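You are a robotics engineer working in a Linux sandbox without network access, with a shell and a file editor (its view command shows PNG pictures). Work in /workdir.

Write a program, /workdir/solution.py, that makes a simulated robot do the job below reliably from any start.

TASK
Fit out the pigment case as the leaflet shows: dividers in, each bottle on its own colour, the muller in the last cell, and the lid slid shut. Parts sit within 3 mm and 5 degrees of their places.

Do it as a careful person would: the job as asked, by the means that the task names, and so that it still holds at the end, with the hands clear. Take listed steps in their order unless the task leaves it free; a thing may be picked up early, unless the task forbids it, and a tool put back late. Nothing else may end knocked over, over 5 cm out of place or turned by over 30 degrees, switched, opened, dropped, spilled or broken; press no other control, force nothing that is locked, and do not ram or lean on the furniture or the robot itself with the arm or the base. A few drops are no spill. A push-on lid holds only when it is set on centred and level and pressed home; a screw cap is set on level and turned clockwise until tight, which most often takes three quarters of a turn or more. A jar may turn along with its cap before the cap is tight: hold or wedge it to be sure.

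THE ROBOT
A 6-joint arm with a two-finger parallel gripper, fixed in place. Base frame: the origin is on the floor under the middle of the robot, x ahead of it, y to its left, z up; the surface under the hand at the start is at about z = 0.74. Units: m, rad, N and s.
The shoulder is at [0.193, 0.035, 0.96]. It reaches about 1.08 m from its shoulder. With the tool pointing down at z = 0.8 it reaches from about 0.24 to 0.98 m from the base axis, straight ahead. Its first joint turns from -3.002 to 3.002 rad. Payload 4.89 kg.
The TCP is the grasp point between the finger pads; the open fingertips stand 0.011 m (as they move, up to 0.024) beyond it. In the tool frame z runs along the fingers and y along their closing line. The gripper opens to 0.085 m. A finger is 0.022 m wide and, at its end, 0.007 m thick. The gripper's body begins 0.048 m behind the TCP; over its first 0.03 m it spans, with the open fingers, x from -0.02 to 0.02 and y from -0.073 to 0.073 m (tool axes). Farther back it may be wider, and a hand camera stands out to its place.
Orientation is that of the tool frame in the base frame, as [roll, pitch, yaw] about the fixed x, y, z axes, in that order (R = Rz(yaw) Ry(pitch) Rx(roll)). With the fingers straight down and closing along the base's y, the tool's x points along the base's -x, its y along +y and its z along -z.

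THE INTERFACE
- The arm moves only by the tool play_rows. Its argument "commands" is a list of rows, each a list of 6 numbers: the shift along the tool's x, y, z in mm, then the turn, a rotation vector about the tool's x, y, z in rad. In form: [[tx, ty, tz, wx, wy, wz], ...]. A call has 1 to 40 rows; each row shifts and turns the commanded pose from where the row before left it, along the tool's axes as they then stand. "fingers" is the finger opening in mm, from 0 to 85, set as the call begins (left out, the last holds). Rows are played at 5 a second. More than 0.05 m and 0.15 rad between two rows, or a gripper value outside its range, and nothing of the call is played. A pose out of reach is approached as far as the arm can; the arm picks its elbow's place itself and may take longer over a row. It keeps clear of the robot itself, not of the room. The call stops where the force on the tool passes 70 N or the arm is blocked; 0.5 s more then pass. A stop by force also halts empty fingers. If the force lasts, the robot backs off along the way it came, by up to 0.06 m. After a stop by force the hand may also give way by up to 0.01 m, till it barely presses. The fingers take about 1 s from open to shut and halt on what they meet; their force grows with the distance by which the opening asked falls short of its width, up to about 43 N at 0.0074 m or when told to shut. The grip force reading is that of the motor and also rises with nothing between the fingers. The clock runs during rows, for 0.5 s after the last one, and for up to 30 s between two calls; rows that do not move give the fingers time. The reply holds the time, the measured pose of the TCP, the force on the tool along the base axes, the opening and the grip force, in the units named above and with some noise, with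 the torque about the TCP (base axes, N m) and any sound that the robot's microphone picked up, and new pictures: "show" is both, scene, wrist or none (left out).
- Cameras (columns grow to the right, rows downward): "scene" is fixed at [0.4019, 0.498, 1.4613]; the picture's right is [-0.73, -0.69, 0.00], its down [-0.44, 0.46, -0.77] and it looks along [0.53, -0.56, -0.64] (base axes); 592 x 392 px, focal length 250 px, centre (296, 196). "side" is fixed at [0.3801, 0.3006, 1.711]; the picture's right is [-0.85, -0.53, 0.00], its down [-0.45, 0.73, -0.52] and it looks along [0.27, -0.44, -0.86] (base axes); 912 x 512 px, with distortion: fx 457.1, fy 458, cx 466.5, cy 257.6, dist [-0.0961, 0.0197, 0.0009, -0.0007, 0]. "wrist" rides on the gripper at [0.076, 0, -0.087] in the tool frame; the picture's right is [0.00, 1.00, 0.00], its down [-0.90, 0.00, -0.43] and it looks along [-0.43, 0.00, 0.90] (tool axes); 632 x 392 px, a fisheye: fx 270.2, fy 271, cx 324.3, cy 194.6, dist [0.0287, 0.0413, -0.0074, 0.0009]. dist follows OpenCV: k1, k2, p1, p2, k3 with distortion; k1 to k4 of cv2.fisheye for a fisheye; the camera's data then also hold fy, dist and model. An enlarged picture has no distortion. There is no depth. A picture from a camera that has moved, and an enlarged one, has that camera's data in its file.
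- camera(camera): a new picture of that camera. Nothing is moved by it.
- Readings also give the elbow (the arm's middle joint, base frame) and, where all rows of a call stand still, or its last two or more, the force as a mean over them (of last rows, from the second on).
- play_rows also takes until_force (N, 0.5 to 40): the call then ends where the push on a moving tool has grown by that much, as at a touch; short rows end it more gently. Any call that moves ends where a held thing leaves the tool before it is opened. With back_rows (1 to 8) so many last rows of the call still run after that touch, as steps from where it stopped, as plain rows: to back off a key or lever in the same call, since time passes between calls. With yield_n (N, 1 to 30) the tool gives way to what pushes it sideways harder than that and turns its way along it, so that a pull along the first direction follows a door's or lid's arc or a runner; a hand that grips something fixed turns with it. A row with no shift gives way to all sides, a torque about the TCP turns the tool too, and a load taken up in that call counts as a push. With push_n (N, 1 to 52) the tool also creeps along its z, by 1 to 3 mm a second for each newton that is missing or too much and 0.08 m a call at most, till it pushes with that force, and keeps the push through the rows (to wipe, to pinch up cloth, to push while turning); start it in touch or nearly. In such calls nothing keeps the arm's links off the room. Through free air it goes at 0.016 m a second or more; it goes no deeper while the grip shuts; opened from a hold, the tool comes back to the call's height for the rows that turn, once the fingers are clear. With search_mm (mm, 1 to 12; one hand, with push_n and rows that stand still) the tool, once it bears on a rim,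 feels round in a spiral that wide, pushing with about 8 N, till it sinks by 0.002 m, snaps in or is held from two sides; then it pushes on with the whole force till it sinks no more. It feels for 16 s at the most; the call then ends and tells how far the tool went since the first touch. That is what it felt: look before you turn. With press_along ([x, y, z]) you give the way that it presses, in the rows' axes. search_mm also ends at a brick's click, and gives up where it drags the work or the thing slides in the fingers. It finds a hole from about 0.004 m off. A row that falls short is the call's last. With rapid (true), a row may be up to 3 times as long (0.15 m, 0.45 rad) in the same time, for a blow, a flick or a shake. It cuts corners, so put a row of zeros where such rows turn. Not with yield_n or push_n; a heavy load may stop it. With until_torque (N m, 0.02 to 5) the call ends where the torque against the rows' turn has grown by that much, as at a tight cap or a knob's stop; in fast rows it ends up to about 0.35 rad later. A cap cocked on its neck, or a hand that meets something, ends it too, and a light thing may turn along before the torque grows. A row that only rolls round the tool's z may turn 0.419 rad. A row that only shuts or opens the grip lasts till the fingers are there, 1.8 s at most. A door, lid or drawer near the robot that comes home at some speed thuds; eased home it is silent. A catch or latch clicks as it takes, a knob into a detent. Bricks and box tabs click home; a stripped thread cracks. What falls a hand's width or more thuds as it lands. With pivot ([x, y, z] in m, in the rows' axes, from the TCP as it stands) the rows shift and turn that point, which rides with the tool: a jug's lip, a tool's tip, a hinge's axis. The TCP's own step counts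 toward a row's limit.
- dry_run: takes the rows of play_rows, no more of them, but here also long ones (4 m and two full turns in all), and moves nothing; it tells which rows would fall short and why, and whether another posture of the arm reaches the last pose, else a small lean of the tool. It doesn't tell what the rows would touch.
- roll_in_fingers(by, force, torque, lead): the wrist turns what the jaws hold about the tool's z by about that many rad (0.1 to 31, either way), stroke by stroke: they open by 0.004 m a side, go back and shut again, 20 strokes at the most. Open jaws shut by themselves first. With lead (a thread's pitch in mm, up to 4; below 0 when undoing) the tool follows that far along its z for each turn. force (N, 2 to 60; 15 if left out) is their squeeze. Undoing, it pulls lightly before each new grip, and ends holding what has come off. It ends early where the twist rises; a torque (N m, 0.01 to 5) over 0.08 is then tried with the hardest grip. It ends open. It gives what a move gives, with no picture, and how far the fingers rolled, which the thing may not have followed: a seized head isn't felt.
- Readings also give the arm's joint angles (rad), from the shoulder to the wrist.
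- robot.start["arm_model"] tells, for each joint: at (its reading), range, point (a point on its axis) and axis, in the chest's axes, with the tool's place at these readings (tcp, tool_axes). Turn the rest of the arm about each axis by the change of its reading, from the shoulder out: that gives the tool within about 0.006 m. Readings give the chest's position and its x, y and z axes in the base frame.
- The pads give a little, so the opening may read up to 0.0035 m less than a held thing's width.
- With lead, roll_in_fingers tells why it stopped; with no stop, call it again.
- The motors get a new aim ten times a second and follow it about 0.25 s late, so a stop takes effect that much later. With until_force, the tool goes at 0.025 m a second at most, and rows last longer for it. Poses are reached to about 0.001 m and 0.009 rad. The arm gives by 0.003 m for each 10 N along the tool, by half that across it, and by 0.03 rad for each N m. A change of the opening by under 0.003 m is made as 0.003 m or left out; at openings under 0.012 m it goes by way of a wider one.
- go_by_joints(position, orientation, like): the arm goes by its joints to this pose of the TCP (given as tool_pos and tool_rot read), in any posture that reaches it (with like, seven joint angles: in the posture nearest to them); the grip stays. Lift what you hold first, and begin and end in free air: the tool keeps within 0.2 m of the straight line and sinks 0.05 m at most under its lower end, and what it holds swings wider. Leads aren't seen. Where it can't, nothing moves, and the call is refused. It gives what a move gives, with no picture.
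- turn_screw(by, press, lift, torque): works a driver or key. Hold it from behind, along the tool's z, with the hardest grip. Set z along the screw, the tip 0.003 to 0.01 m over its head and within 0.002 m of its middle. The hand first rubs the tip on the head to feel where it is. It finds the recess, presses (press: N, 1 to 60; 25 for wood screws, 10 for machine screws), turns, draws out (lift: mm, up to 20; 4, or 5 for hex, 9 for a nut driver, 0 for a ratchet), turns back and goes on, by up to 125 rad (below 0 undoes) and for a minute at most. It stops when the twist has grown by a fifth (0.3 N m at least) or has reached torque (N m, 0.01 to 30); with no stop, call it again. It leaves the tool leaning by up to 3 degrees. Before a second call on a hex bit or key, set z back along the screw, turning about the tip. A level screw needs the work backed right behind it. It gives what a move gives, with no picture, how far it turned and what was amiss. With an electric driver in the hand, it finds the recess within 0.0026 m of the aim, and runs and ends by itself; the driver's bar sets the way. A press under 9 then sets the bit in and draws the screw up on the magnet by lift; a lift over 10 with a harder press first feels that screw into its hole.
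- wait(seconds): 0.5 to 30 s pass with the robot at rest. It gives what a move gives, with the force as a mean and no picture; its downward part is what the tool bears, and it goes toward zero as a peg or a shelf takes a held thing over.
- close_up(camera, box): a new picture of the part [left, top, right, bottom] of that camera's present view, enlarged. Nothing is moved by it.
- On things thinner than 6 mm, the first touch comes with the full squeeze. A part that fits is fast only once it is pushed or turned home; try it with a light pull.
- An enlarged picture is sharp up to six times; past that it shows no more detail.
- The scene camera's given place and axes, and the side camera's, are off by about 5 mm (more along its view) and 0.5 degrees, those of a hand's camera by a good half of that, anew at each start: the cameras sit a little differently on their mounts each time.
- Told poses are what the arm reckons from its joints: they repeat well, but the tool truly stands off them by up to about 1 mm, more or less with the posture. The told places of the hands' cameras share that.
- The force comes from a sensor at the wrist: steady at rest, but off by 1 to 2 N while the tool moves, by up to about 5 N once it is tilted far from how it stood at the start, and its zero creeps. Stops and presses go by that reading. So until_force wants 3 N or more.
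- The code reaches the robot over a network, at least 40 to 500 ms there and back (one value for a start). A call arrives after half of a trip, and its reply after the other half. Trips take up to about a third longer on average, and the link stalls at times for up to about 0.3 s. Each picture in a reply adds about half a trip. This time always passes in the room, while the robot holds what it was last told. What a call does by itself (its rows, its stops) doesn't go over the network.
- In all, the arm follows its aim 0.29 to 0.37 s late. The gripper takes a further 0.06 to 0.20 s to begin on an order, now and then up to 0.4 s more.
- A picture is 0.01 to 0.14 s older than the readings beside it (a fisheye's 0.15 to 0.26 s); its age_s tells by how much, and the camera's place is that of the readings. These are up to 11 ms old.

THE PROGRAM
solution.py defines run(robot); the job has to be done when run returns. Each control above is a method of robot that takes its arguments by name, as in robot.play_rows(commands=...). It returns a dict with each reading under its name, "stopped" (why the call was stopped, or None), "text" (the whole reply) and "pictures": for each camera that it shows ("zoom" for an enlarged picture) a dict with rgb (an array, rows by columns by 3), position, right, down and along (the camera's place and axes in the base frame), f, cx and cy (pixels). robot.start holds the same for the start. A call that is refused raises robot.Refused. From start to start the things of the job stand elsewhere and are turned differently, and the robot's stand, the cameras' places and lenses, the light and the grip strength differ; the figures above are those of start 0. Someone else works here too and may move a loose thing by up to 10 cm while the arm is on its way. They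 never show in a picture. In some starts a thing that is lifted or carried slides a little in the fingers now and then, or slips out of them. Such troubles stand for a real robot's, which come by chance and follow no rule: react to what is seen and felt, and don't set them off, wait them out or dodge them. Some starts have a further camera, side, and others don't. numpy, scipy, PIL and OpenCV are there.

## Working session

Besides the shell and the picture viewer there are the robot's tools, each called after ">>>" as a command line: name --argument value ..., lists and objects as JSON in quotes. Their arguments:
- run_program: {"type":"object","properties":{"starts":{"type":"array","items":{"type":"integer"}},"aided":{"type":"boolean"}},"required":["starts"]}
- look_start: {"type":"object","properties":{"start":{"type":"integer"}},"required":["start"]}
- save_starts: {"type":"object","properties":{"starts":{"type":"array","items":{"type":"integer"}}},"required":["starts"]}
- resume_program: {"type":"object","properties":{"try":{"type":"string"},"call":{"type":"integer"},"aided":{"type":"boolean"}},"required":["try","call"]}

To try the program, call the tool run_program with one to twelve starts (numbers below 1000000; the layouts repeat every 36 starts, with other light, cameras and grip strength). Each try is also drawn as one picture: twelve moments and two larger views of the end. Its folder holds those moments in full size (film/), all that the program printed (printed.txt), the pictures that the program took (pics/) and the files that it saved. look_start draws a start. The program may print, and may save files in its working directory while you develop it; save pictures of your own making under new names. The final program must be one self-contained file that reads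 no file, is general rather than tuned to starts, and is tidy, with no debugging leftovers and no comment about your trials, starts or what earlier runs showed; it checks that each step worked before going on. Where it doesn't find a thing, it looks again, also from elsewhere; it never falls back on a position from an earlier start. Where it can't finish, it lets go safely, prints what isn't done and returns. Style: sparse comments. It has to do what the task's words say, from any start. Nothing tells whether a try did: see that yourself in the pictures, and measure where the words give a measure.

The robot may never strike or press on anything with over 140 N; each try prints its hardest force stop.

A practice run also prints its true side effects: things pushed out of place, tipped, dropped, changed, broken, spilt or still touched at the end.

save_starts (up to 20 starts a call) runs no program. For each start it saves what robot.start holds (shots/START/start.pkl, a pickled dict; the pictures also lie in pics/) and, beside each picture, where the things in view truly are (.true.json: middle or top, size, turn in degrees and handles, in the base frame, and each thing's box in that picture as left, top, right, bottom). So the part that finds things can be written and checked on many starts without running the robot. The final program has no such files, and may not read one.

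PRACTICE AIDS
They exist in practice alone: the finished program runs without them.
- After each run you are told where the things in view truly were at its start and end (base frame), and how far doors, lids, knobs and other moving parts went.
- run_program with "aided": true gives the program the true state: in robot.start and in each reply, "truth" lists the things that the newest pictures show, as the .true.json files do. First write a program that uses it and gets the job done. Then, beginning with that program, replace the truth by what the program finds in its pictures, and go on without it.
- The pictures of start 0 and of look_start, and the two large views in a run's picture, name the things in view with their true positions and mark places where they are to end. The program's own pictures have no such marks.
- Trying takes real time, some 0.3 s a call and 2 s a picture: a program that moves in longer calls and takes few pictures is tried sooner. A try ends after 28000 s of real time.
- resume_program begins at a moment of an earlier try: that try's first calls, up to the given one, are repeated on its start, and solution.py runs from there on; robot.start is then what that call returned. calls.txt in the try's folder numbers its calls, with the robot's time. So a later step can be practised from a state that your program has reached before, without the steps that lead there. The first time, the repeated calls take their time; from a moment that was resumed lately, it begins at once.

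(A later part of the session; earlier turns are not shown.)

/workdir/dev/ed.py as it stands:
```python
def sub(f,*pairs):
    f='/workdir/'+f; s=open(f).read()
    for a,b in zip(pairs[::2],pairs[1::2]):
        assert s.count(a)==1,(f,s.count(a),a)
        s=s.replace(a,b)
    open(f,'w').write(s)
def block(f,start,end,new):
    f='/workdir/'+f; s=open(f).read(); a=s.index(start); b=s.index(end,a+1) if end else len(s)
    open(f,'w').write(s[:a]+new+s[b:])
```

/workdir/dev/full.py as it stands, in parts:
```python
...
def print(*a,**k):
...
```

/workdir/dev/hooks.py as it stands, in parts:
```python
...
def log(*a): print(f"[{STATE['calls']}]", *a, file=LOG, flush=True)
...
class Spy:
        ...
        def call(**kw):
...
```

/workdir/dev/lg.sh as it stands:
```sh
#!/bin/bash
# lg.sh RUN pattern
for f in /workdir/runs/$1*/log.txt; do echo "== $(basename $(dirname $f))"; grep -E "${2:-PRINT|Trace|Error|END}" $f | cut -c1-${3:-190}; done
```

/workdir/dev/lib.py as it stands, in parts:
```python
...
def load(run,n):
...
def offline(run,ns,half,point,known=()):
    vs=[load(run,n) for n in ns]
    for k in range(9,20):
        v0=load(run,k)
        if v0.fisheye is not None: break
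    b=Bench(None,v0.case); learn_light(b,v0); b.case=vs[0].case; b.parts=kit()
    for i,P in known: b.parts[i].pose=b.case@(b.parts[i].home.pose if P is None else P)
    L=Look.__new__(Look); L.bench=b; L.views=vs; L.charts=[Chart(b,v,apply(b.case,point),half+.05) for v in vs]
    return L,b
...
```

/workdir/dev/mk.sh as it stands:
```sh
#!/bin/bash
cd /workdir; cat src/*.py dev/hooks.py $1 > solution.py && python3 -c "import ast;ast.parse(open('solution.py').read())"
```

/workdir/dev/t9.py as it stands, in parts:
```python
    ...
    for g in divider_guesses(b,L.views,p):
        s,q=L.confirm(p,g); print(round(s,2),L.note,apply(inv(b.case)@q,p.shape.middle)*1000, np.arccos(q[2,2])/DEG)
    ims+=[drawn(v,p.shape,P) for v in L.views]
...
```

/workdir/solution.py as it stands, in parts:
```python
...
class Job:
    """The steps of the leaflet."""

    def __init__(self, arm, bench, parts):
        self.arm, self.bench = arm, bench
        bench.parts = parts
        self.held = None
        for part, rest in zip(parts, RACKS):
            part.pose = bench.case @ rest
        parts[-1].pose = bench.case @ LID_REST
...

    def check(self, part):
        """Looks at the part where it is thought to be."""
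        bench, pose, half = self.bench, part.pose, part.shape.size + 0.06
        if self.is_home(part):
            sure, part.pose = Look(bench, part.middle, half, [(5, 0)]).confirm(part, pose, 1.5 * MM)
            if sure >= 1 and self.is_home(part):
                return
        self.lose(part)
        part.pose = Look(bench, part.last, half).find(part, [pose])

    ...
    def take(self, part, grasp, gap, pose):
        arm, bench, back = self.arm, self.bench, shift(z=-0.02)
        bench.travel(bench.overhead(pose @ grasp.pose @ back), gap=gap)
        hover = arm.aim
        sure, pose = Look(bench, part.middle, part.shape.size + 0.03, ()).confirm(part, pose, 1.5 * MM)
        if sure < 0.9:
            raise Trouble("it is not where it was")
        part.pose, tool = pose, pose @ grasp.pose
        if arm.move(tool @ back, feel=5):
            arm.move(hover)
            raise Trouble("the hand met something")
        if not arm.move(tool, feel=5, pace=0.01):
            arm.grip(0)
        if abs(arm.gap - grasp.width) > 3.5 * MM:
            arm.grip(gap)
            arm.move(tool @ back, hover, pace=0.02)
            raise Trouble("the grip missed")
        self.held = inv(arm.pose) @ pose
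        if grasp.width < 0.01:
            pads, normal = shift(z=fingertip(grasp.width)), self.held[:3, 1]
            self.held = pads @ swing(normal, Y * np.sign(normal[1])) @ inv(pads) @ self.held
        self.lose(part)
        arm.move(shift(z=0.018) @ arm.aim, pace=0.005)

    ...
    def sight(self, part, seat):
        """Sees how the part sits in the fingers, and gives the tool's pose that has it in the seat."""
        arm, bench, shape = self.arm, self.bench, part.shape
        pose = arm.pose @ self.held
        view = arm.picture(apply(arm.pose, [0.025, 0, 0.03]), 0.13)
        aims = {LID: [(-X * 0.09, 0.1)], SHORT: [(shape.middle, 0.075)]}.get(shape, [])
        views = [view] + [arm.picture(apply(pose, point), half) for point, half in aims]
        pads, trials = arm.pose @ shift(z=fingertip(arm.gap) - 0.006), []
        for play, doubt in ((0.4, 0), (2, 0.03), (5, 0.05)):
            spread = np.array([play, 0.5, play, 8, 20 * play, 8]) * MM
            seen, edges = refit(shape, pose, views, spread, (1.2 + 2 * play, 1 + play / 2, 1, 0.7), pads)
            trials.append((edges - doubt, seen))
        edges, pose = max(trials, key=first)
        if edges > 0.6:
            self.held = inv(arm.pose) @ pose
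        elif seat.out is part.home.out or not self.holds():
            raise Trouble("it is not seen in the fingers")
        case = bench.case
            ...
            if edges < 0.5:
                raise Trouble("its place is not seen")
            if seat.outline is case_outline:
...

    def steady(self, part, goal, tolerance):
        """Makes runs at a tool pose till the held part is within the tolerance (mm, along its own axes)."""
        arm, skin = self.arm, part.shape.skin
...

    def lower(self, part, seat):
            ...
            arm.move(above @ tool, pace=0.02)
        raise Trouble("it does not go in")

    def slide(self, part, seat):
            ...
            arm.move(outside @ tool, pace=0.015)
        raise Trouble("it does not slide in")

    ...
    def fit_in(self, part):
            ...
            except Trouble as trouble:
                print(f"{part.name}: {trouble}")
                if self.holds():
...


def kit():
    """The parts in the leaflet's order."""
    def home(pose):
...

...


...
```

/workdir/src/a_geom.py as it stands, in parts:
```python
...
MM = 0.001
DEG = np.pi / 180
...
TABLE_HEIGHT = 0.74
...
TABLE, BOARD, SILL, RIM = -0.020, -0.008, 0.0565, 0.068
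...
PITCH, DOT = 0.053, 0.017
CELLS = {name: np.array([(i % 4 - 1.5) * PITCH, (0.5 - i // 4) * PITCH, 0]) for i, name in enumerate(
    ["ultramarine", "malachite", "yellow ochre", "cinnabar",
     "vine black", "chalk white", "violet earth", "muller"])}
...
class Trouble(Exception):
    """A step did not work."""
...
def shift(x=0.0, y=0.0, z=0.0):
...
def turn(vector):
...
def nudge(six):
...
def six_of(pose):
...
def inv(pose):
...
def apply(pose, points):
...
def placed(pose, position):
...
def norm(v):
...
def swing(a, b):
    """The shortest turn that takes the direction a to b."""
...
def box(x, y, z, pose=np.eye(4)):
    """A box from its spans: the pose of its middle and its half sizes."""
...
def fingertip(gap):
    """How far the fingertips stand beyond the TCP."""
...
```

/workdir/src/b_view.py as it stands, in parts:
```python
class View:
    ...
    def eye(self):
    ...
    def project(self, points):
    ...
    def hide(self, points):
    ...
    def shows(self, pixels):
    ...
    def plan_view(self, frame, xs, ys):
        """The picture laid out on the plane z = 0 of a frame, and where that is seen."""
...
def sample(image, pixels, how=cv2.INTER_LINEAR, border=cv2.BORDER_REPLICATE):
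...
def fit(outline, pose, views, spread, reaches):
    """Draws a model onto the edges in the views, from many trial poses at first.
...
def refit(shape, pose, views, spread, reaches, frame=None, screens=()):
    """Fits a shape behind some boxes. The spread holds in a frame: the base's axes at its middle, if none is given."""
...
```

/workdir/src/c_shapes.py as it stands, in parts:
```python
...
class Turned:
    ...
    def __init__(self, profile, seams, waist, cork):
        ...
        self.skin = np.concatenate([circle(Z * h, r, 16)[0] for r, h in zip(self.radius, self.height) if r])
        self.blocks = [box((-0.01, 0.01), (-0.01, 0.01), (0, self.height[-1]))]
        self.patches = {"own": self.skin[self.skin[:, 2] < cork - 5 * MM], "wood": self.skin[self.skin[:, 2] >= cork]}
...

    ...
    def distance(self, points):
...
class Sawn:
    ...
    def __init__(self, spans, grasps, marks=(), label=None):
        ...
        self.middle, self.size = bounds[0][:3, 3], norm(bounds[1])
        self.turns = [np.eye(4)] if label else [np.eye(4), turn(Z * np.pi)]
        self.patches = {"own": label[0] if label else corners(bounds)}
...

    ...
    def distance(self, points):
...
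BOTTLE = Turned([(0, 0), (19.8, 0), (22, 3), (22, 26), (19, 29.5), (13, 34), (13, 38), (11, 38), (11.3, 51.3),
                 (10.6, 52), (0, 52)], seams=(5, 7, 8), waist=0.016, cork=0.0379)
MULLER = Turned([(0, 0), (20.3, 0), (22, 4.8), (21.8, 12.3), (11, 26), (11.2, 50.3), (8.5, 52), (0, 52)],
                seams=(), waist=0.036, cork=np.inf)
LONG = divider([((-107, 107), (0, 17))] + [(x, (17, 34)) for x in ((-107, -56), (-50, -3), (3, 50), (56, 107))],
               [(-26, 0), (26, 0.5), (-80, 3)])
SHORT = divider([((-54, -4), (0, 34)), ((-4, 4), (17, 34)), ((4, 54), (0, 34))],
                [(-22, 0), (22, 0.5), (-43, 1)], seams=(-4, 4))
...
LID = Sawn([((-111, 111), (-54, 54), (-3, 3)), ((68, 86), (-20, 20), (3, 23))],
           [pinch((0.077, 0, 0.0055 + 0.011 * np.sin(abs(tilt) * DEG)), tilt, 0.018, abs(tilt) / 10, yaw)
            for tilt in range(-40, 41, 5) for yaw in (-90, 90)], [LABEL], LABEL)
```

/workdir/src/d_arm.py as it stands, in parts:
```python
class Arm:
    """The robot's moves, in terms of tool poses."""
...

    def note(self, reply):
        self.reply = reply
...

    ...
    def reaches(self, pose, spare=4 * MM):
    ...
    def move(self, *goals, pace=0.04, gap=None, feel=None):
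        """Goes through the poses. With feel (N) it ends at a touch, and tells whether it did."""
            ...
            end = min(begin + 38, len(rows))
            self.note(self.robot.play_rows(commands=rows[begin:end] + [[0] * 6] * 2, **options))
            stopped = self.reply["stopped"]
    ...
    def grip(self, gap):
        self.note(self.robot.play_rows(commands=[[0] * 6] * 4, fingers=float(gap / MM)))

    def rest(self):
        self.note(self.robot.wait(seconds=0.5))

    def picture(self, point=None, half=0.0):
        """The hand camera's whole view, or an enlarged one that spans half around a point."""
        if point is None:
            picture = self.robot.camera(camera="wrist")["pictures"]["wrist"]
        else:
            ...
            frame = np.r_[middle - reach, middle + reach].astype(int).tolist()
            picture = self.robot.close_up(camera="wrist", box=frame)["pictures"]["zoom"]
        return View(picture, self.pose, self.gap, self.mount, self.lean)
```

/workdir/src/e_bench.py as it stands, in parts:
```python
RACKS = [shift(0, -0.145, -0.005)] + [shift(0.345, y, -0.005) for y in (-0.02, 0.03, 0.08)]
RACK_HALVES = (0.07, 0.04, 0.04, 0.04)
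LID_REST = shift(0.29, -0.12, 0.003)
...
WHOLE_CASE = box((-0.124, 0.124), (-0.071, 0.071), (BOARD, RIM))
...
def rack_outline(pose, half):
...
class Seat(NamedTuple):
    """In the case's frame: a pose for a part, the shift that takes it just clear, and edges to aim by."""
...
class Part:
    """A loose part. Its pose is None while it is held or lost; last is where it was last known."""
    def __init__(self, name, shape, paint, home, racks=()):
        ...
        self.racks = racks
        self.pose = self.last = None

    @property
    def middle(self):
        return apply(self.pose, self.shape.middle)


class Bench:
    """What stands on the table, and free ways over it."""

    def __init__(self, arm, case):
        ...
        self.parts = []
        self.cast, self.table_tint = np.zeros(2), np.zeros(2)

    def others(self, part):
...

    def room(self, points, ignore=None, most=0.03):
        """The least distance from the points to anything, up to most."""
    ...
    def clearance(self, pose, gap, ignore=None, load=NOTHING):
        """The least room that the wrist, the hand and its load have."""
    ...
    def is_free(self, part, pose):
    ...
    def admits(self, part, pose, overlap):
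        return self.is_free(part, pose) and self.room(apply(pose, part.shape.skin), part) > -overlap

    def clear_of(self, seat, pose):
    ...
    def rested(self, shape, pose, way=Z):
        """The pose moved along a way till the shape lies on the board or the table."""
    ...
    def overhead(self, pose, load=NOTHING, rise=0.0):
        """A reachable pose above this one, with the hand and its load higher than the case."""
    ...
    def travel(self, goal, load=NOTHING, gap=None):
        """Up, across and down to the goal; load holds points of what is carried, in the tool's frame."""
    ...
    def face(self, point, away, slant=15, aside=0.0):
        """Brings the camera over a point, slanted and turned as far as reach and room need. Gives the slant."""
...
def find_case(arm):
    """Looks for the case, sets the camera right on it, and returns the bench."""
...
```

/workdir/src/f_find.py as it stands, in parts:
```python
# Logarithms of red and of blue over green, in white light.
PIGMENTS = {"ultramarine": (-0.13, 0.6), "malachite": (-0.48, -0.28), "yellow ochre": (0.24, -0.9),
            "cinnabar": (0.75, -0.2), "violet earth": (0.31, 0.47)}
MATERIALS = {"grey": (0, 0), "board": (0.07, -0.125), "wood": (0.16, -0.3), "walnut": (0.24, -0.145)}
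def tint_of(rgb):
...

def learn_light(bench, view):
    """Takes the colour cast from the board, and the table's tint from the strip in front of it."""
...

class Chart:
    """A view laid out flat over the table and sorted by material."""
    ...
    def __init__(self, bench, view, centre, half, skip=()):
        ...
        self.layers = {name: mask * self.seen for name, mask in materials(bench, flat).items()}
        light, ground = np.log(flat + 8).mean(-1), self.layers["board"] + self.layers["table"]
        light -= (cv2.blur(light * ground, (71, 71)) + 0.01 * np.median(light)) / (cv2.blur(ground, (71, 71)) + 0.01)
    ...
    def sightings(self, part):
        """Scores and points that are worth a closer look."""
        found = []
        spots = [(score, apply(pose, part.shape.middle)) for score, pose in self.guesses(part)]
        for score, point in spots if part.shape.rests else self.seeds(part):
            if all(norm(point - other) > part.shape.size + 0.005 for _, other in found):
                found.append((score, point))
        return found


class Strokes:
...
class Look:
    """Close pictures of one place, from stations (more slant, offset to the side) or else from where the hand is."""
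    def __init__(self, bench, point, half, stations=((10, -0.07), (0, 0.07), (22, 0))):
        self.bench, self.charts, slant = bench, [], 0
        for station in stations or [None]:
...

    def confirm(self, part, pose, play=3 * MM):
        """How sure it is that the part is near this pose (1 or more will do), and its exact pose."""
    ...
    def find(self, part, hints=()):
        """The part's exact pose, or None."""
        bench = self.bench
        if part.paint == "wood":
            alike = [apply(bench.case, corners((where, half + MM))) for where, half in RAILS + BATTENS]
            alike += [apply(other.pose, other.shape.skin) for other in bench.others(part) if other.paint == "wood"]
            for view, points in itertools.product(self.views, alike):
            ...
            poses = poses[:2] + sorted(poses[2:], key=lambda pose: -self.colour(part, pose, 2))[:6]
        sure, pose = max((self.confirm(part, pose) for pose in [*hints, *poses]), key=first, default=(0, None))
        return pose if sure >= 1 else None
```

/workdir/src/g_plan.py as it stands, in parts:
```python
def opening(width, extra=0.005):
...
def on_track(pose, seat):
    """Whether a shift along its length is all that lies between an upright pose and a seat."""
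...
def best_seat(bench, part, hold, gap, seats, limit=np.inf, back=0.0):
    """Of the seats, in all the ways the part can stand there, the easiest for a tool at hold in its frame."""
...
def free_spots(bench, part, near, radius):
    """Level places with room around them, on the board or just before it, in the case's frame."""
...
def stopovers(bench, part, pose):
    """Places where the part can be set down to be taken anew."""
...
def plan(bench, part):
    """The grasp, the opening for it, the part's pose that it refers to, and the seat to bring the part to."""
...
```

View /workdir/pics/m.png

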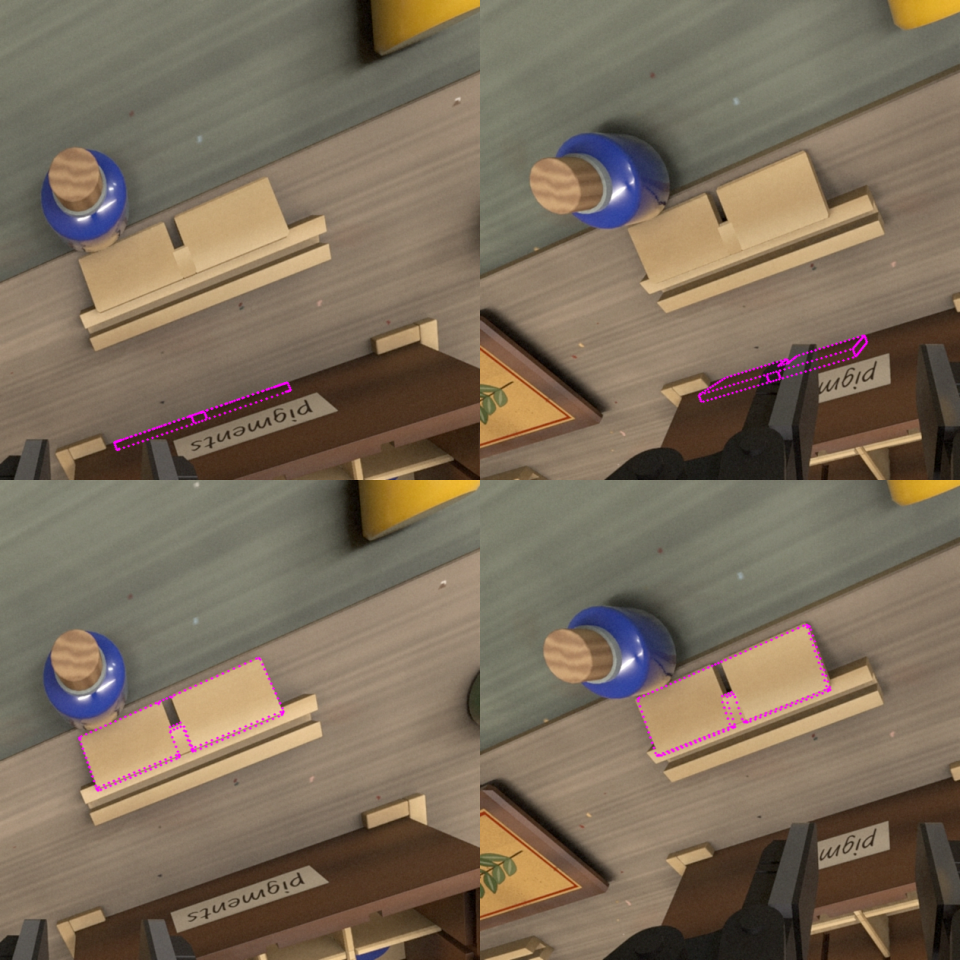

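```bash
cd /workdir && python3 - <<'E'
exec(open('dev/lib.py').read())
# lightness of wood, walnut and board in several runs
for run in ['020_start38','020_start50','020_start65','019_start36','019_start40','019_start61','018_start25','018_start29','018_start4','018_start8']:
    for k in range(9,20):
        v0=load(run,k)
        if v0.fisheye is not None: break
    K=v0.case
    flat,seen=v0.plan_view(K@shift(z=BOARD),np.arange(-.35,.1,.005),np.arange(-.18,-.1,.005))
    lv=np.median(np.log(flat[seen]+8).mean(-1))
    flat,seen=v0.plan_view(K@shift(z=TABLE),np.arange(-.35,.1,.005),np.arange(-.3,-.21,.005))
    tb=np.median(np.log(flat[seen]+8).mean(-1))
    out=[]
    n=len(glob.glob(f'runs/{run}/v*.pkl'))
    res={'board':[], 'face':[], 'wall':[], 'rim':[]}
    for j in range(k,min(n,k+30)):
        v=load(run,j)
        def tone(pts):
            px=v.project(apply(K,pts)); s=v.shows(px)
            return np.median(np.log(sample(v.rgb,px)[s]+8).mean(-1))-lv if s.sum()>3 else np.nan
        xs=np.linspace(-.09,.09,12)
        e=apply(inv(K),v.eye)
        res['board'].append(tone(np.c_[xs*2-.1,0*xs-.1,0*xs+BOARD]))
        if abs(e[1]+.145)>.05: res['face'].append(tone(np.c_[xs,0*xs-.145,0*xs+.018]))
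        if e[1]<-.12: res['wall'].append(tone(np.c_[xs,0*xs-.0615,0*xs+.012]))
        res['rim'].append(tone(np.c_[xs,0*xs-.056,0*xs+RIM]))
    print(run,round(lv,2),'table',round(tb-lv,2),{k:np.nanpercentile(x,[0,50,100]) if np.isfinite(x).any() else None for k,x in res.items()})
E
```

```text
020_start38 4.85 table -0.02 {'board': array([-0.26, -0.1 ,  0.02]), 'face': array([-0.56, -0.42,  0.36]), 'wall': array([-1.3 , -1.19, -0.96]), 'rim': array([-0.65, -0.48, -0.16])}
020_start50 4.58 table -0.04 {'board': array([-0.23, -0.11,  0.02]), 'face': array([-0.57, -0.32,  0.44]), 'wall': array([-1.3 , -1.1 , -0.62]), 'rim': array([-0.54, -0.51, -0.1 ])}
020_start65 4.84 table -0.1 {'board': array([-0.29, -0.11, -0.01]), 'face': array([-0.5 , -0.4 ,  0.24]), 'wall': array([-1.26, -1.2 , -1.05]), 'rim': array([-0.87, -0.62, -0.48])}
019_start36 4.62 table 0.01 {'board': array([-0.13,  0.01,  0.18]), 'face': array([-0.35, -0.24,  0.5 ]), 'wall': array([-1.11, -0.99, -0.89]), 'rim': array([-0.49, -0.36, -0.05])}
019_start40 4.5 table 0.02 {'board': array([-0.07,  0.05,  0.2 ]), 'face': array([-0.37, -0.22,  0.53]), 'wall': array([-1.06, -0.91, -0.89]), 'rim': array([-0.48, -0.32,  0.02])}
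019_start61 4.63 table -0.07 {'board': array([-0.07,  0.05,  0.26]), 'face': array([-0.32,  0.11,  0.69]), 'wall': array([-1.13, -0.92, -0.81]), 'rim': array([-0.53, -0.37,  0.2 ])}
018_start25 4.75 table -0.08 {'board': array([-0.33, -0.11,  0.02]), 'face': array([-0.4 ,  0.32,  0.41]), 'wall': array([-1.18, -1.07, -0.99]), 'rim': array([-0.83, -0.29, -0.06])}
018_start29 4.54 table -0.11 {'board': array([-0.3 , -0.17,  0.03]), 'face': array([-0.33, -0.12, -0.  ]), 'wall': array([-1.2 , -1.11, -0.87]), 'rim': array([-0.62, -0.55, -0.33])}
018_start4 4.69 table -0.02 {'board': array([-0.26, -0.09,  0.06]), 'face': array([-0.5 , -0.36,  0.39]), 'wall': array([-1.14, -1.03, -1.01]), 'rim': array([-0.64, -0.44, -0.13])}
018_start8 4.53 table 0.03 {'board': array([-2.09,  0.01,  0.17]), 'face': array([-0.14,  0.46,  0.5 ]), 'wall': array([-0.96, -0.94, -0.91]), 'rim': array([-0.63, -0.34,  0.  ])}
```

```bash
cd /workdir && python3 - <<'E'
exec(open('dev/ed.py').read())
block('src/f_find.py','def learn_light','class Chart','''def lightness(rgb):
    return np.log(rgb + 8).mean(-1)


def learn_light(bench, view):
    """Takes the colour cast and the brightness from the board, and the table's tint from the strip before it."""
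    xs = np.arange(-0.35, 0.1, 0.005)
    strips = [view.plan_view(bench.case @ shift(z=height), xs, np.arange(y, y + 0.08, 0.005))
              for y, height in ((-0.18, BOARD), (-0.29, TABLE))]
    board, table = (flat[seen] for flat, seen in strips)
    bench.cast = np.median(tint_of(board), 0) - MATERIALS["board"]
    bench.table_tint = np.median(tint_of(table), 0) - bench.cast
    bench.light = np.median(lightness(board))


def materials(bench, rgb):
    """For each material, where it is the likeliest."""
    known = [*MATERIALS.items(), ("table", bench.table_tint)]
    known += [(name, np.multiply(tint, depth)) for name, tint in PIGMENTS.items() for depth in (0.55, 1, 1.6)]
    nearest = cKDTree([value for _, value in known]).query(tint_of(rgb) - bench.cast)[1]
    names = np.array([name for name, _ in known])
    masks = {name: (names == name)[nearest] for name in set(names)}
    masks["wood"] &= lightness(rgb) > bench.light - 0.7
    return masks


''')
sub('src/f_find.py','light, ground = np.log(flat + 8).mean(-1), self','light, ground = lightness(flat), self',
'''    def confirm(self, part, pose, play=3 * MM):''','''    def notches(self, shape, pose):
        """How clearly a divider's notches stand out from the wood beside them."""
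        spots = apply(pose, shape.notches[:, None] + np.outer([0, -0.007, 0.007], X))
        tones = np.array([sample(view.tone, view.project(spots)) for view in self.views])
        return np.minimum(norm(tones[:, :, 1:] - tones[:, :, :1]).min(-1), 0.5).mean()

    def confirm(self, part, pose, play=3 * MM):''',
'''        sure, pose = max((self.confirm(part, pose) for pose in [*hints, *poses]), key=first, default=(0, None))
        return pose if sure >= 1 else None
''','''        found = []
        for i, guess in enumerate([*hints, *poses]):
            sure, pose = self.confirm(part, guess)
            if sure >= 1:
                notches = self.notches(part.shape, pose) if part.paint == "wood" else 0
                found.append((sure + 0.3 * notches + 0.05 * (i < len(hints)), pose))
        return max(found, key=first, default=(0, None))[1]
''')
sub('src/e_bench.py','self.cast, self.table_tint = np.zeros(2), np.zeros(2)','self.cast, self.table_tint, self.light = np.zeros(2), np.zeros(2), 0.0')
sub('src/c_shapes.py','''        self.turns = [np.eye(4)] if label''','''        face = np.array([(x, 0, z) for x in range(-53, 54) for z in (4, 8, 12, 22, 26, 30)]) * MM
        self.notches = face[self.distance(face) > 2.9 * MM]
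        self.turns = [np.eye(4)] if label''')
E
sed -i 's/print(round(s,2),L.note,/print(round(s,2),L.note,round(L.notches(p.shape,q),2),/' dev/t9.py; python3 dev/t9.py
```

```text
t 0.5263271331787109 (array([   5.82, -168.69,    3.01]), np.float64(62.55425851790676))
[('long divider', array([ 0.63, -0.06, 16.98]), 0), ('short divider', array([   6.02, -170.05,    0.98]), 63), ('short divider', array([ 0.63, -0.06, 16.98]), 0), ('short divider', array([-52.37,   0.82,  16.98]), 0)]
1.34 (0.98, 0.79) 0.5 [   5.82 -168.69    3.01] 62.55425851790676
1.32 (0.98, 0.78) 0.09 [   5.68 -168.72    3.03] 118.04138902855539
1.25 (0.98, 0.72) 0.5 [   5.82 -167.96   -0.03] 75.98326834569396
1.33 (0.98, 0.78) 0.06 [   5.77 -167.94   -0.22] 104.04184884218246
1.28 (0.98, 0.74) 0.47 [   6.04 -167.71   -3.87] 85.27890674696933
1.3 (0.98, 0.76) 0.04 [   6.09 -167.66   -4.32] 94.3584302011911
1.29 (0.98, 0.75) 0.5 [   5.66 -169.34    4.72] 56.619377018232726
1.3 (0.98, 0.75) 0.09 [   5.64 -169.14    3.79] 122.7035364719999
t 0.5346343517303467 (array([   5.67, -169.33,    2.97]), np.float64(63.57261412833157))
[('long divider', array([ 0.63, -0.06, 16.98]), 0), ('short divider', array([   6.02, -170.05,    0.98]), 63), ('short divider', array([ 0.63, -0.06, 16.98]), 0), ('short divider', array([-52.37,   0.82,  16.98]), 0)]
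1.22 (0.98, 0.69) 0.5 [   5.7  -169.41    2.69] 54.36144910233591
1.27 (0.98, 0.73) 0.09 [   5.6  -169.28    2.8 ] 124.16925125798883
0.0 (0.69, 0.59) 0.02 [   4.67 -189.63   33.11] 65.669004458875
0.0 (0.61, 0.62) 0.02 [   5.16 -190.73   31.87] 114.4263996457536
1.25 (0.98, 0.71) 0.5 [   5.67 -169.33    2.97] 63.57261412833157
1.24 (0.88, 0.74) 0.24 [   4.97 -174.56   -0.15] 116.16665692198464
1.2 (0.98, 0.67) 0.43 [   5.85 -167.61   -5.51] 84.80026778266112
1.21 (0.98, 0.68) 0.04 [   6.16 -167.54   -6.08] 94.64510044365123
```

```bash
cd /workdir && dev/lg.sh 019 'confirm1 lid' ; dev/lg.sh 020 'confirm1 lid'; grep -B2 -A3 -i "left the\|slipped\|leaves" runs/019_start38/log.txt | cut -c1-330 | head -20
```

```text
== 019_start36
[306]   confirm1 lid 1.34 (np.float64(0.84), 0.85) at [ 291.39 -120.01   12.75] tilt 0.5 ERR [ 0.12 -0.24 -0.42] ttilt 0
[323]   confirm1 lid 1.4 (np.float64(0.72), 0.97) at [ 4.08 -0.32 70.12] tilt 0.8 ERR [ 0.49 -1.22  0.95] ttilt 0
== 019_start38
== 019_start40
[320]   confirm1 lid 1.22 (np.float64(0.84), 0.74) at [ 291.17 -118.34   10.59] tilt 0.5 ERR [ 1.35  0.21 -1.87] ttilt 0
[333]   confirm1 lid 1.39 (np.float64(0.7), 0.97) at [ 4.36  0.66 70.6 ] tilt 1.0 ERR [ 1.15 -0.73  2.14] ttilt 0
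== 019_start61
[391]   confirm1 lid 1.31 (np.float64(0.83), 0.83) at [ 289.18 -125.03   12.65] tilt 0.5 ERR [ 0.74 -0.03 -0.05] ttilt 0
[404]   confirm1 lid 1.39 (np.float64(0.72), 0.96) at [ 4.24  0.64 70.17] tilt 0.8 ERR [ 0.72 -0.35  1.46] ttilt 0
== 019_start65
== 020_start38
== 020_start50
== 020_start65
[302]   confirm1 lid 1.26 (0.88, 0.76) at [ 290.8 -119.9   12.4] tilt 0.0 ERR [ 0.2  0.5 -0.1] ttilt 0
[316]   confirm1 lid 1.42 (0.78, 0.95) at [ 4.1 -1.2 68. ] tilt 0.0 ERR [ 0.1  0.1 -0.4] ttilt 0
[174]    . play_rows 4 {'fingers': 0.0} [0.879, -0.5559, 0.7964] F [0.05, 0.23, -0.45] T [-0.08, 0.03, -0.02] g 0.0048 38.4 
[175]    . play_rows 6 {} [0.8792, -0.556, 0.8145] F [-0.82, -0.29, -2.08] T [-0.16, -0.07, 0.04] g 0.0048 38.5 
[176]    . play_rows 40 {} [0.8046, -0.4615, 0.8911] F [0.0, 0.2, -0.4] T [-0.03, -0.02, 0.01] g 0.0 32.6 ['stopped in row 23: the held thing left the tool; the commanded pose is now the measured one']
[176] PRINT short divider: stopped in row 23: the held thing left the tool; the commanded pose is now the measured one
[177]    . play_rows 10 {'fingers': 30.0} [0.7962, -0.3871, 1.0426] F [0.02, 1.06, -1.09] T [-0.17, 0.01, 0.0] g 0.0299 0.1 
[178] view 58
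[179]    . play_rows 12 {'fingers': 30.0} [0.7126, -0.3384, 0.922] F [0.25, 1.15, -0.39] T [-0.17, 0.03, 0.02] g 0.0299 0.1 
```

```bash
cd /workdir && cat > src/h_job.py <<'E'


class Job:
    """The steps of the leaflet."""

    def __init__(self, arm, bench, parts):
        self.arm, self.bench = arm, bench
        self.held = None
        bench.parts = parts
        for part, rest in zip(parts, RACKS):
            part.pose = bench.case @ rest
        parts[-1].pose = bench.case @ LID_REST
        bench.face(apply(bench.case, [-0.15, -0.17, 0]), 0.36)
        learn_light(bench, arm.picture())

    def survey(self):
        """Looks for the missing parts: over the table from one place after another, and then in the case."""
        arm, bench = self.arm, self.bench
        places = [part.last for part in bench.missing() if part.last is not None]
        places += list(apply(bench.case, [(-0.27, -0.02, 0), (-0.1, -0.2, 0), (-0.3, 0.15, 0), (-0.38, -0.22, 0),
                                          (0.25, -0.15, 0), (0, 0, 0), (0, -0.35, 0)]))
        for place in itertools.takewhile(lambda _: bench.missing(), places):
            sightings = []
            with suppress(NoWay):
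                bench.face(place, 0.38)
                chart = Chart(bench, arm.picture(), place, 0.36, [WHOLE_CASE])
                sightings = [(*found, part) for part in bench.missing() for found in chart.sightings(part)]
            for _, point, part in sorted(sightings, key=first, reverse=True):
                if part.pose is None:
                    with suppress(NoWay):
                        part.pose = Look(bench, point, part.shape.size + 0.06).find(part)
        for x in itertools.takewhile(lambda _: bench.missing(), (-0.07, 0.07, 0)):
            look = Look(bench, apply(bench.case, [x, 0, 0.04]), 0.12)
            for part in bench.missing():
                part.pose = look.find(part)

    def check(self, part, look=None):
        """Looks at the part where it is thought to be."""
        bench, pose, half = self.bench, part.pose, part.shape.size + 0.06
        if bench.is_home(part, pose):
            sure, seen = (look or Look(bench, part.middle, half, [(5, 0)])).confirm(part, pose, 1.5 * MM)
            if sure >= 1 and bench.is_home(part, seen):
                part.pose = seen
                return
        part.lose()
        part.pose = Look(bench, part.last, half).find(part, [pose])

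    def take(self, part, grasp, gap, pose):
        arm, bench, back = self.arm, self.bench, shift(z=-0.02)
        bench.travel(bench.overhead(pose @ grasp.pose @ back), gap=gap)
        hover = arm.aim
        sure, pose = Look(bench, part.middle, part.shape.size + 0.03, ()).confirm(part, pose, 1.5 * MM)
        if sure < 0.9:
            raise Trouble("it is not where it was")
        part.pose, tool = pose, pose @ grasp.pose
        if arm.move(tool @ back, feel=5):
            arm.move(hover)
            raise Trouble("the hand met something")
        if not arm.move(tool, feel=5, pace=0.01):
            arm.grip(0)
        if abs(arm.gap - grasp.width) > 3.5 * MM:
            arm.grip(gap)
            arm.move(tool @ back, hover, pace=0.02)
            raise Trouble("the grip missed")
        self.held = inv(arm.pose) @ pose
        if grasp.width < 0.01:
            pads, normal = shift(z=fingertip(grasp.width)), self.held[:3, 1]
            self.held = pads @ swing(normal, Y * np.sign(normal[1])) @ inv(pads) @ self.held
            self.held[1, 3] = 0
        part.lose()

    def lift(self):
        """Lifts the held part clear of a rack, keeping to the plane of the pads."""
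        closing = self.arm.aim[:3, 1] * (self.arm.gap < 0.01)
        self.arm.move(shift(*0.018 * (Z - closing * closing[2])) @ self.arm.aim, pace=0.005)

    def holds(self):
        return self.held is not None and self.arm.gap > 1.2 * MM

    def sight(self, part, seat):
        """Sees how the part sits in the fingers, and gives the tool's pose that has it in the seat."""
        arm, bench, shape = self.arm, self.bench, part.shape
        pose, in_case = arm.pose @ self.held, seat.outline is case_outline
        view = arm.picture(apply(arm.pose, [0.025, 0, 0.03]), 0.13)
        aims = {LID: [(-X * 0.09, 0.1)], SHORT: [(shape.middle, 0.075)]}.get(shape, [])
        views = [view] + [arm.picture(apply(pose, point), half) for point, half in aims]
        pads, trials = arm.pose @ shift(z=fingertip(arm.gap) - 0.006), []
        for play, doubt in ((0.4, 0), (2, 0.03), (5, 0.05)):
            spread = np.array([play, 0.5, play, 8, 20 * play, 8]) * MM
            seen, edges = refit(shape, pose, views, spread, (1.2 + 2 * play, 1 + play / 2, 1, 0.7), pads)
            trials.append((edges - doubt, seen))
        edges, pose = max(trials, key=first)
        if edges > 0.6:
            self.held = inv(arm.pose) @ pose
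        elif in_case or not self.holds():
            raise Trouble("it is not seen in the fingers")
        case = bench.case
        if seat.outline:
            view.hide(apply(pose, shape.skin))
            for other in bench.others(part):
                if bench.is_home(other, other.pose):
                    view.hide(apply(other.pose, other.shape.skin))
            case, edges = fit(seat.outline, case, [view], [0.002, 0.002, 0.0005, 0.001, 0.001, 0.005], (4, 2, 1.2, 1))
            if edges < 0.5:
                raise Trouble("its place is not seen")
            if in_case:
                bench.case = bench.case @ nudge(six_of(inv(bench.case) @ case) * [1, 1, 0, 0, 0, 1])
        tool = case @ seat.pose @ inv(self.held)
        if not arm.reaches(tool, 0) or bench.clearance(tool, arm.gap, part) < -MM:
            raise Trouble("it has slid too far in the fingers")
        return tool

    def steady(self, part, goal, tolerance):
        """Makes runs at a tool pose till the held part is within the tolerance (mm, along its own axes)."""
        arm, skin = self.arm, part.shape.skin
        for attempt in range(6):
            if attempt:
                arm.move(shift(z=3 * MM) @ goal @ turn([0.012] * 3))
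            arm.move(goal)
            error = apply(inv(goal @ self.held) @ arm.pose @ self.held, skin) - skin
            if (np.abs(error) < np.multiply(tolerance, MM * (1 + 0.15 * attempt))).all():
                break

    def lower(self, part, seat):
        arm, bench, shape = self.arm, self.bench, part.shape
        above = bench.clear_of(seat, shift(z=4 * MM))
        bench.travel(shift(z=6 * MM) @ above @ bench.case @ seat.pose @ inv(self.held), apply(self.held, shape.skin))
        for x, y in ((0, 0), (0, 0), (0, 0.85), (0, -0.85), (1.4, 0), (-1.4, 0), (0, 1.7), (0, -1.7)):
            tool = self.sight(part, seat._replace(pose=seat.pose @ shift(x * MM, y * MM)))
            self.steady(part, above @ tool, (0.8, 0.5 if part.racks else 0.8, 2))
            arm.move(shift(z=-7 * MM) @ tool, feel=4, pace=0.02)
            if part.racks and 2.5 * MM < arm.pose[2, 3] - tool[2, 3] < 0.016:
                arm.move(shift(z=-0.01) @ tool, feel=10, pace=0.003)
            if arm.pose[2, 3] - tool[2, 3] < (2.5 * MM if seat.outline else 0.012):
                return
            arm.move(above @ tool, pace=0.02)
        raise Trouble("it does not go in")

    def shove(self, tool):
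        """Slides the held lid up to its stop, and tells whether that came at this tool pose."""
        arm, along = self.arm, self.bench.case[:3, 0]
        if not arm.move(shift(*along * 0.004) @ tool, feel=5, pace=0.02):
            arm.move(shift(*along * -0.004) @ tool, feel=4, pace=MM)
        return (arm.pose - tool)[:3, 3] @ along < 2 * MM

    def slide(self, part, seat):
        arm, bench = self.arm, self.bench
        outside = bench.clear_of(seat, np.eye(4))
        bench.travel(outside @ bench.case @ seat.pose @ inv(self.held), apply(self.held, part.shape.skin))
        for y, z in ((0, 0), (0, 1), (0, -1), (1.2, 0), (-1.2, 0), (0, 2), (0, -2), (0, 3)):
            tool = self.sight(part, seat._replace(pose=seat.pose @ shift(0, y * MM, z * MM)))
            self.steady(part, outside @ tool, (2, 0.8, 0.8))
            if self.shove(tool):
                return
            arm.move(outside @ tool, pace=0.015)
        raise Trouble("it does not slide in")

    def release(self, part):
        arm = self.arm
        part.pose, self.held = arm.pose @ self.held, None
        arm.grip(opening(arm.gap))
        arm.move(shift(z=0.02) @ arm.aim, pace=0.01)

    def carry(self, part):
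        """Brings the part home, or else to a place from which that can be done."""
        arm, bench = self.arm, self.bench
        grasp, gap, pose, seat = plan(bench, part)
        self.take(part, grasp, gap, pose)
        if part.racks and on_track(pose, bench.case @ seat.pose):
            way = apply(bench.case @ seat.pose, part.shape.middle) - part.last
            tool = shift(*pose[:3, 0] * (way @ pose[:3, 0])) @ arm.aim
            if part.shape is LID:
                self.shove(tool)
            else:
                arm.move(tool, feel=8, pace=0.004)
        else:
            self.lift()
            (self.lower if seat.out[2] else self.slide)(part, seat)
        self.release(part)

    def let_go(self, part):
        """After a mishap, sets down what is still held, or notes where it has fallen."""
        arm, bench, shape = self.arm, self.bench, part.shape
        arm.rest()
        pose = arm.pose @ self.held
        if shape is LID and bench.room(apply(pose, shape.skin)) < 0:
            self.release(part)
        for seats in stopovers(bench, part, pose):
            seat = self.holds() and best_seat(bench, part, inv(self.held), opening(arm.gap), seats)[1]
            if seat:
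                with suppress(Trouble):
                    self.lower(part, seat)
                    self.release(part)
        for spot in free_spots(bench, part, pose[:3, 3], shape.size + 0.02) if self.holds() else []:
            with suppress(Trouble):
                tool = bench.rested(shape, placed(pose, apply(bench.case, spot))) @ inv(self.held)
                bench.travel(shift(z=0.04) @ tool, apply(self.held, shape.skin))
                break
        if self.holds():
            arm.move(placed(arm.aim, [*arm.aim[:2, 3], TABLE_HEIGHT]), feel=4, pace=0.02)
            self.release(part)
        if self.held is not None:
            part.pose, self.held = bench.rested(shape, arm.pose @ self.held), None

    def fit_in(self, part):
        """Works on a part till it is seen in its place."""
        bench = self.bench
        for attempt in range(14):
            try:
                if part.pose is not None and (attempt or part.racks):
                    self.check(part)
                if part.pose is None:
                    self.survey()
                if part.pose is None:
                    break
                if bench.is_home(part, part.pose):
                    return
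                self.carry(part)
            except Trouble as trouble:
                print(f"{part.name}: {trouble}")
                if self.held is not None:
                    self.let_go(part)
        raise Trouble(f"the {part.name} is not found" if part.pose is None else f"the {part.name} cannot be fitted")

    def work(self):
        *contents, lid = self.bench.parts
        while not all(part.done for part in contents):
            for part in contents:
                if not part.done:
                    self.fit_in(part)
                    part.done = True
            look = Look(self.bench, apply(self.bench.case, Z * 0.04), 0.14, [(5, 0)])
            for part in contents:
                if not part.racks:
                    self.check(part, look)
                    part.done = self.bench.is_home(part, part.pose)
        self.fit_in(lid)
        lid.done = True


def kit():
    """The parts in the leaflet's order."""
    def home(pose):
        return Seat(pose, Z * (RIM + 4 * MM), case_outline)

    racks = [Seat(pose, outline=rack_outline(pose, half)) for pose, half in zip(RACKS, RACK_HALVES)]
    parts = [Part("long divider", LONG, "wood", home(np.eye(4)), racks[:1])]
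    parts += [Part("short divider", SHORT, "wood", home(shift(x) @ turn(Z * 90 * DEG)), racks)
              for x in (-PITCH, 0, PITCH)]
    parts += [Part(name, MULLER if name == "muller" else BOTTLE, name, home(shift(*cell)))
              for name, cell in CELLS.items()]
    return parts + [Part("lid", LID, "yellow ochre", Seat(shift(0.003, 0, 0.0597), X * 0.227), [Seat(LID_REST)])]


def run(robot):
    arm, parts = Arm(robot), kit()
    try:
        job = Job(arm, find_case(arm), parts)
        try:
            job.work()
        finally:
            if job.holds():
                arm.grip(opening(arm.gap))
            arm.move(job.bench.overhead(arm.aim, rise=0.05))
    except Trouble as trouble:
        print(f"Stopped: {trouble}.")
    undone = [part.name for part in parts if not part.done]
    print("Not done: " + ", ".join(undone) if undone else "The case is fitted out and shut.")
E
python3 - <<'E'
exec(open('/workdir/dev/ed.py').read())
sub('src/e_bench.py','''        self.pose = self.last = None

''','''        self.pose = self.last = None
        self.done = False

''','''        return apply(self.pose, self.shape.middle)

''','''        return apply(self.pose, self.shape.middle)

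    def lose(self):
        self.last, self.pose = self.middle, None

''','''        return self.is_free(part, pose) and self.room(apply(pose, part.shape.skin), part) > -overlap
''','''        return self.is_free(part, pose) and self.room(apply(pose, part.shape.core), part) > -overlap

    def is_home(self, part, pose):
        if pose is None:
            return False
        off, middle = inv(self.case @ part.home.pose) @ pose, part.shape.middle
        square = min(off[2, 2], abs(off[0, 0]) if part.racks else 1)
        return norm(apply(off, middle) - middle) < (3 if part.racks else 4) * MM and square > np.cos(5 * DEG)
''','''    def room(self''','''    def missing(self):
        return [part for part in self.parts if part.pose is None]

    def room(self''')
sub('src/c_shapes.py','''        self.blocks = [box((-0.01, 0.01), (-0.01, 0.01), (0, self.height[-1]))]''','''        self.core = self.skin
        self.blocks = [box((-0.01, 0.01), (-0.01, 0.01), (0, self.height[-1]))]''',
'''        face = np.array(''','''        inside = np.maximum(bounds[1] - [0.004, 0.004, 0], 0)
        self.core = np.clip(self.skin, self.middle - inside, self.middle + inside)
        face = np.array(''')
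sub('src/f_find.py','''        bench = self.bench
        if part.paint == "wood":''','''        bench = self.bench
        seats = [bench.case @ seat.pose for seat in (part.home, *part.racks)]
        hints = [*hints, *[pose for pose in seats if norm((pose[:3, 3] - self.point)[:2]) < 0.06]]
        if part.paint == "wood":''','self.bench, self.charts, slant = bench, [], 0','self.bench, self.point, self.charts, slant = bench, point, [], 0')
sub('src/d_arm.py','''    def note(self, reply):''','''    def call(self, name, **arguments):
        try:
            return getattr(self.robot, name)(**arguments)
        except self.robot.Refused as refusal:
            raise Trouble(f"{name} was refused: {refusal}") from refusal

    def note(self, reply):''',
'self.robot.play_rows(commands=rows','self.call("play_rows", commands=rows',
'self.robot.play_rows(commands=[[0]','self.call("play_rows", commands=[[0]',
'self.robot.wait(seconds','self.call("wait", seconds',
'self.robot.camera(camera','self.call("camera", camera',
'self.robot.close_up(camera','self.call("close_up", camera')
E
dev/mk.sh dev/full.py
```

```text
(no output)
```

```bash
cd /workdir && python3 - <<'E'
exec(open('/workdir/dev/ed.py').read())
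block('src/h_job.py','    def work(self):','def kit','''    def work(self):
        """Takes the steps in order, and looks the filled cells over before the lid goes on."""
        *contents, lid = self.bench.parts
        self.survey()
        for part in contents:
            self.fit_in(part)
        look = Look(self.bench, apply(self.bench.case, Z * 0.04), 0.14, [(5, 0)])
        for part in contents:
            if part.name in CELLS and look.confirm(part, part.pose, 1.5 * MM)[0] < 1:
                self.check(part)
                self.fit_in(part)
        self.fit_in(lid)


''')
sub('src/h_job.py','def check(self, part, look=None):','def check(self, part):','(look or Look(bench, part.middle, half, [(5, 0)])).confirm','Look(bench, part.middle, half, [(5, 0)]).confirm',
'''        bench = self.bench
        for attempt in range(14):''','''        part.done = False
        for attempt in range(14):''','''                if bench.is_home(part, part.pose):
                    return
''','''                if self.bench.is_home(part, part.pose):
                    part.done = True
                    return
''')
sub('dev/lib.py','L.bench=b;','L.bench=b; L.point=apply(b.case,point);')
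E
dev/mk.sh dev/full.py
```

```text
(no output)
```

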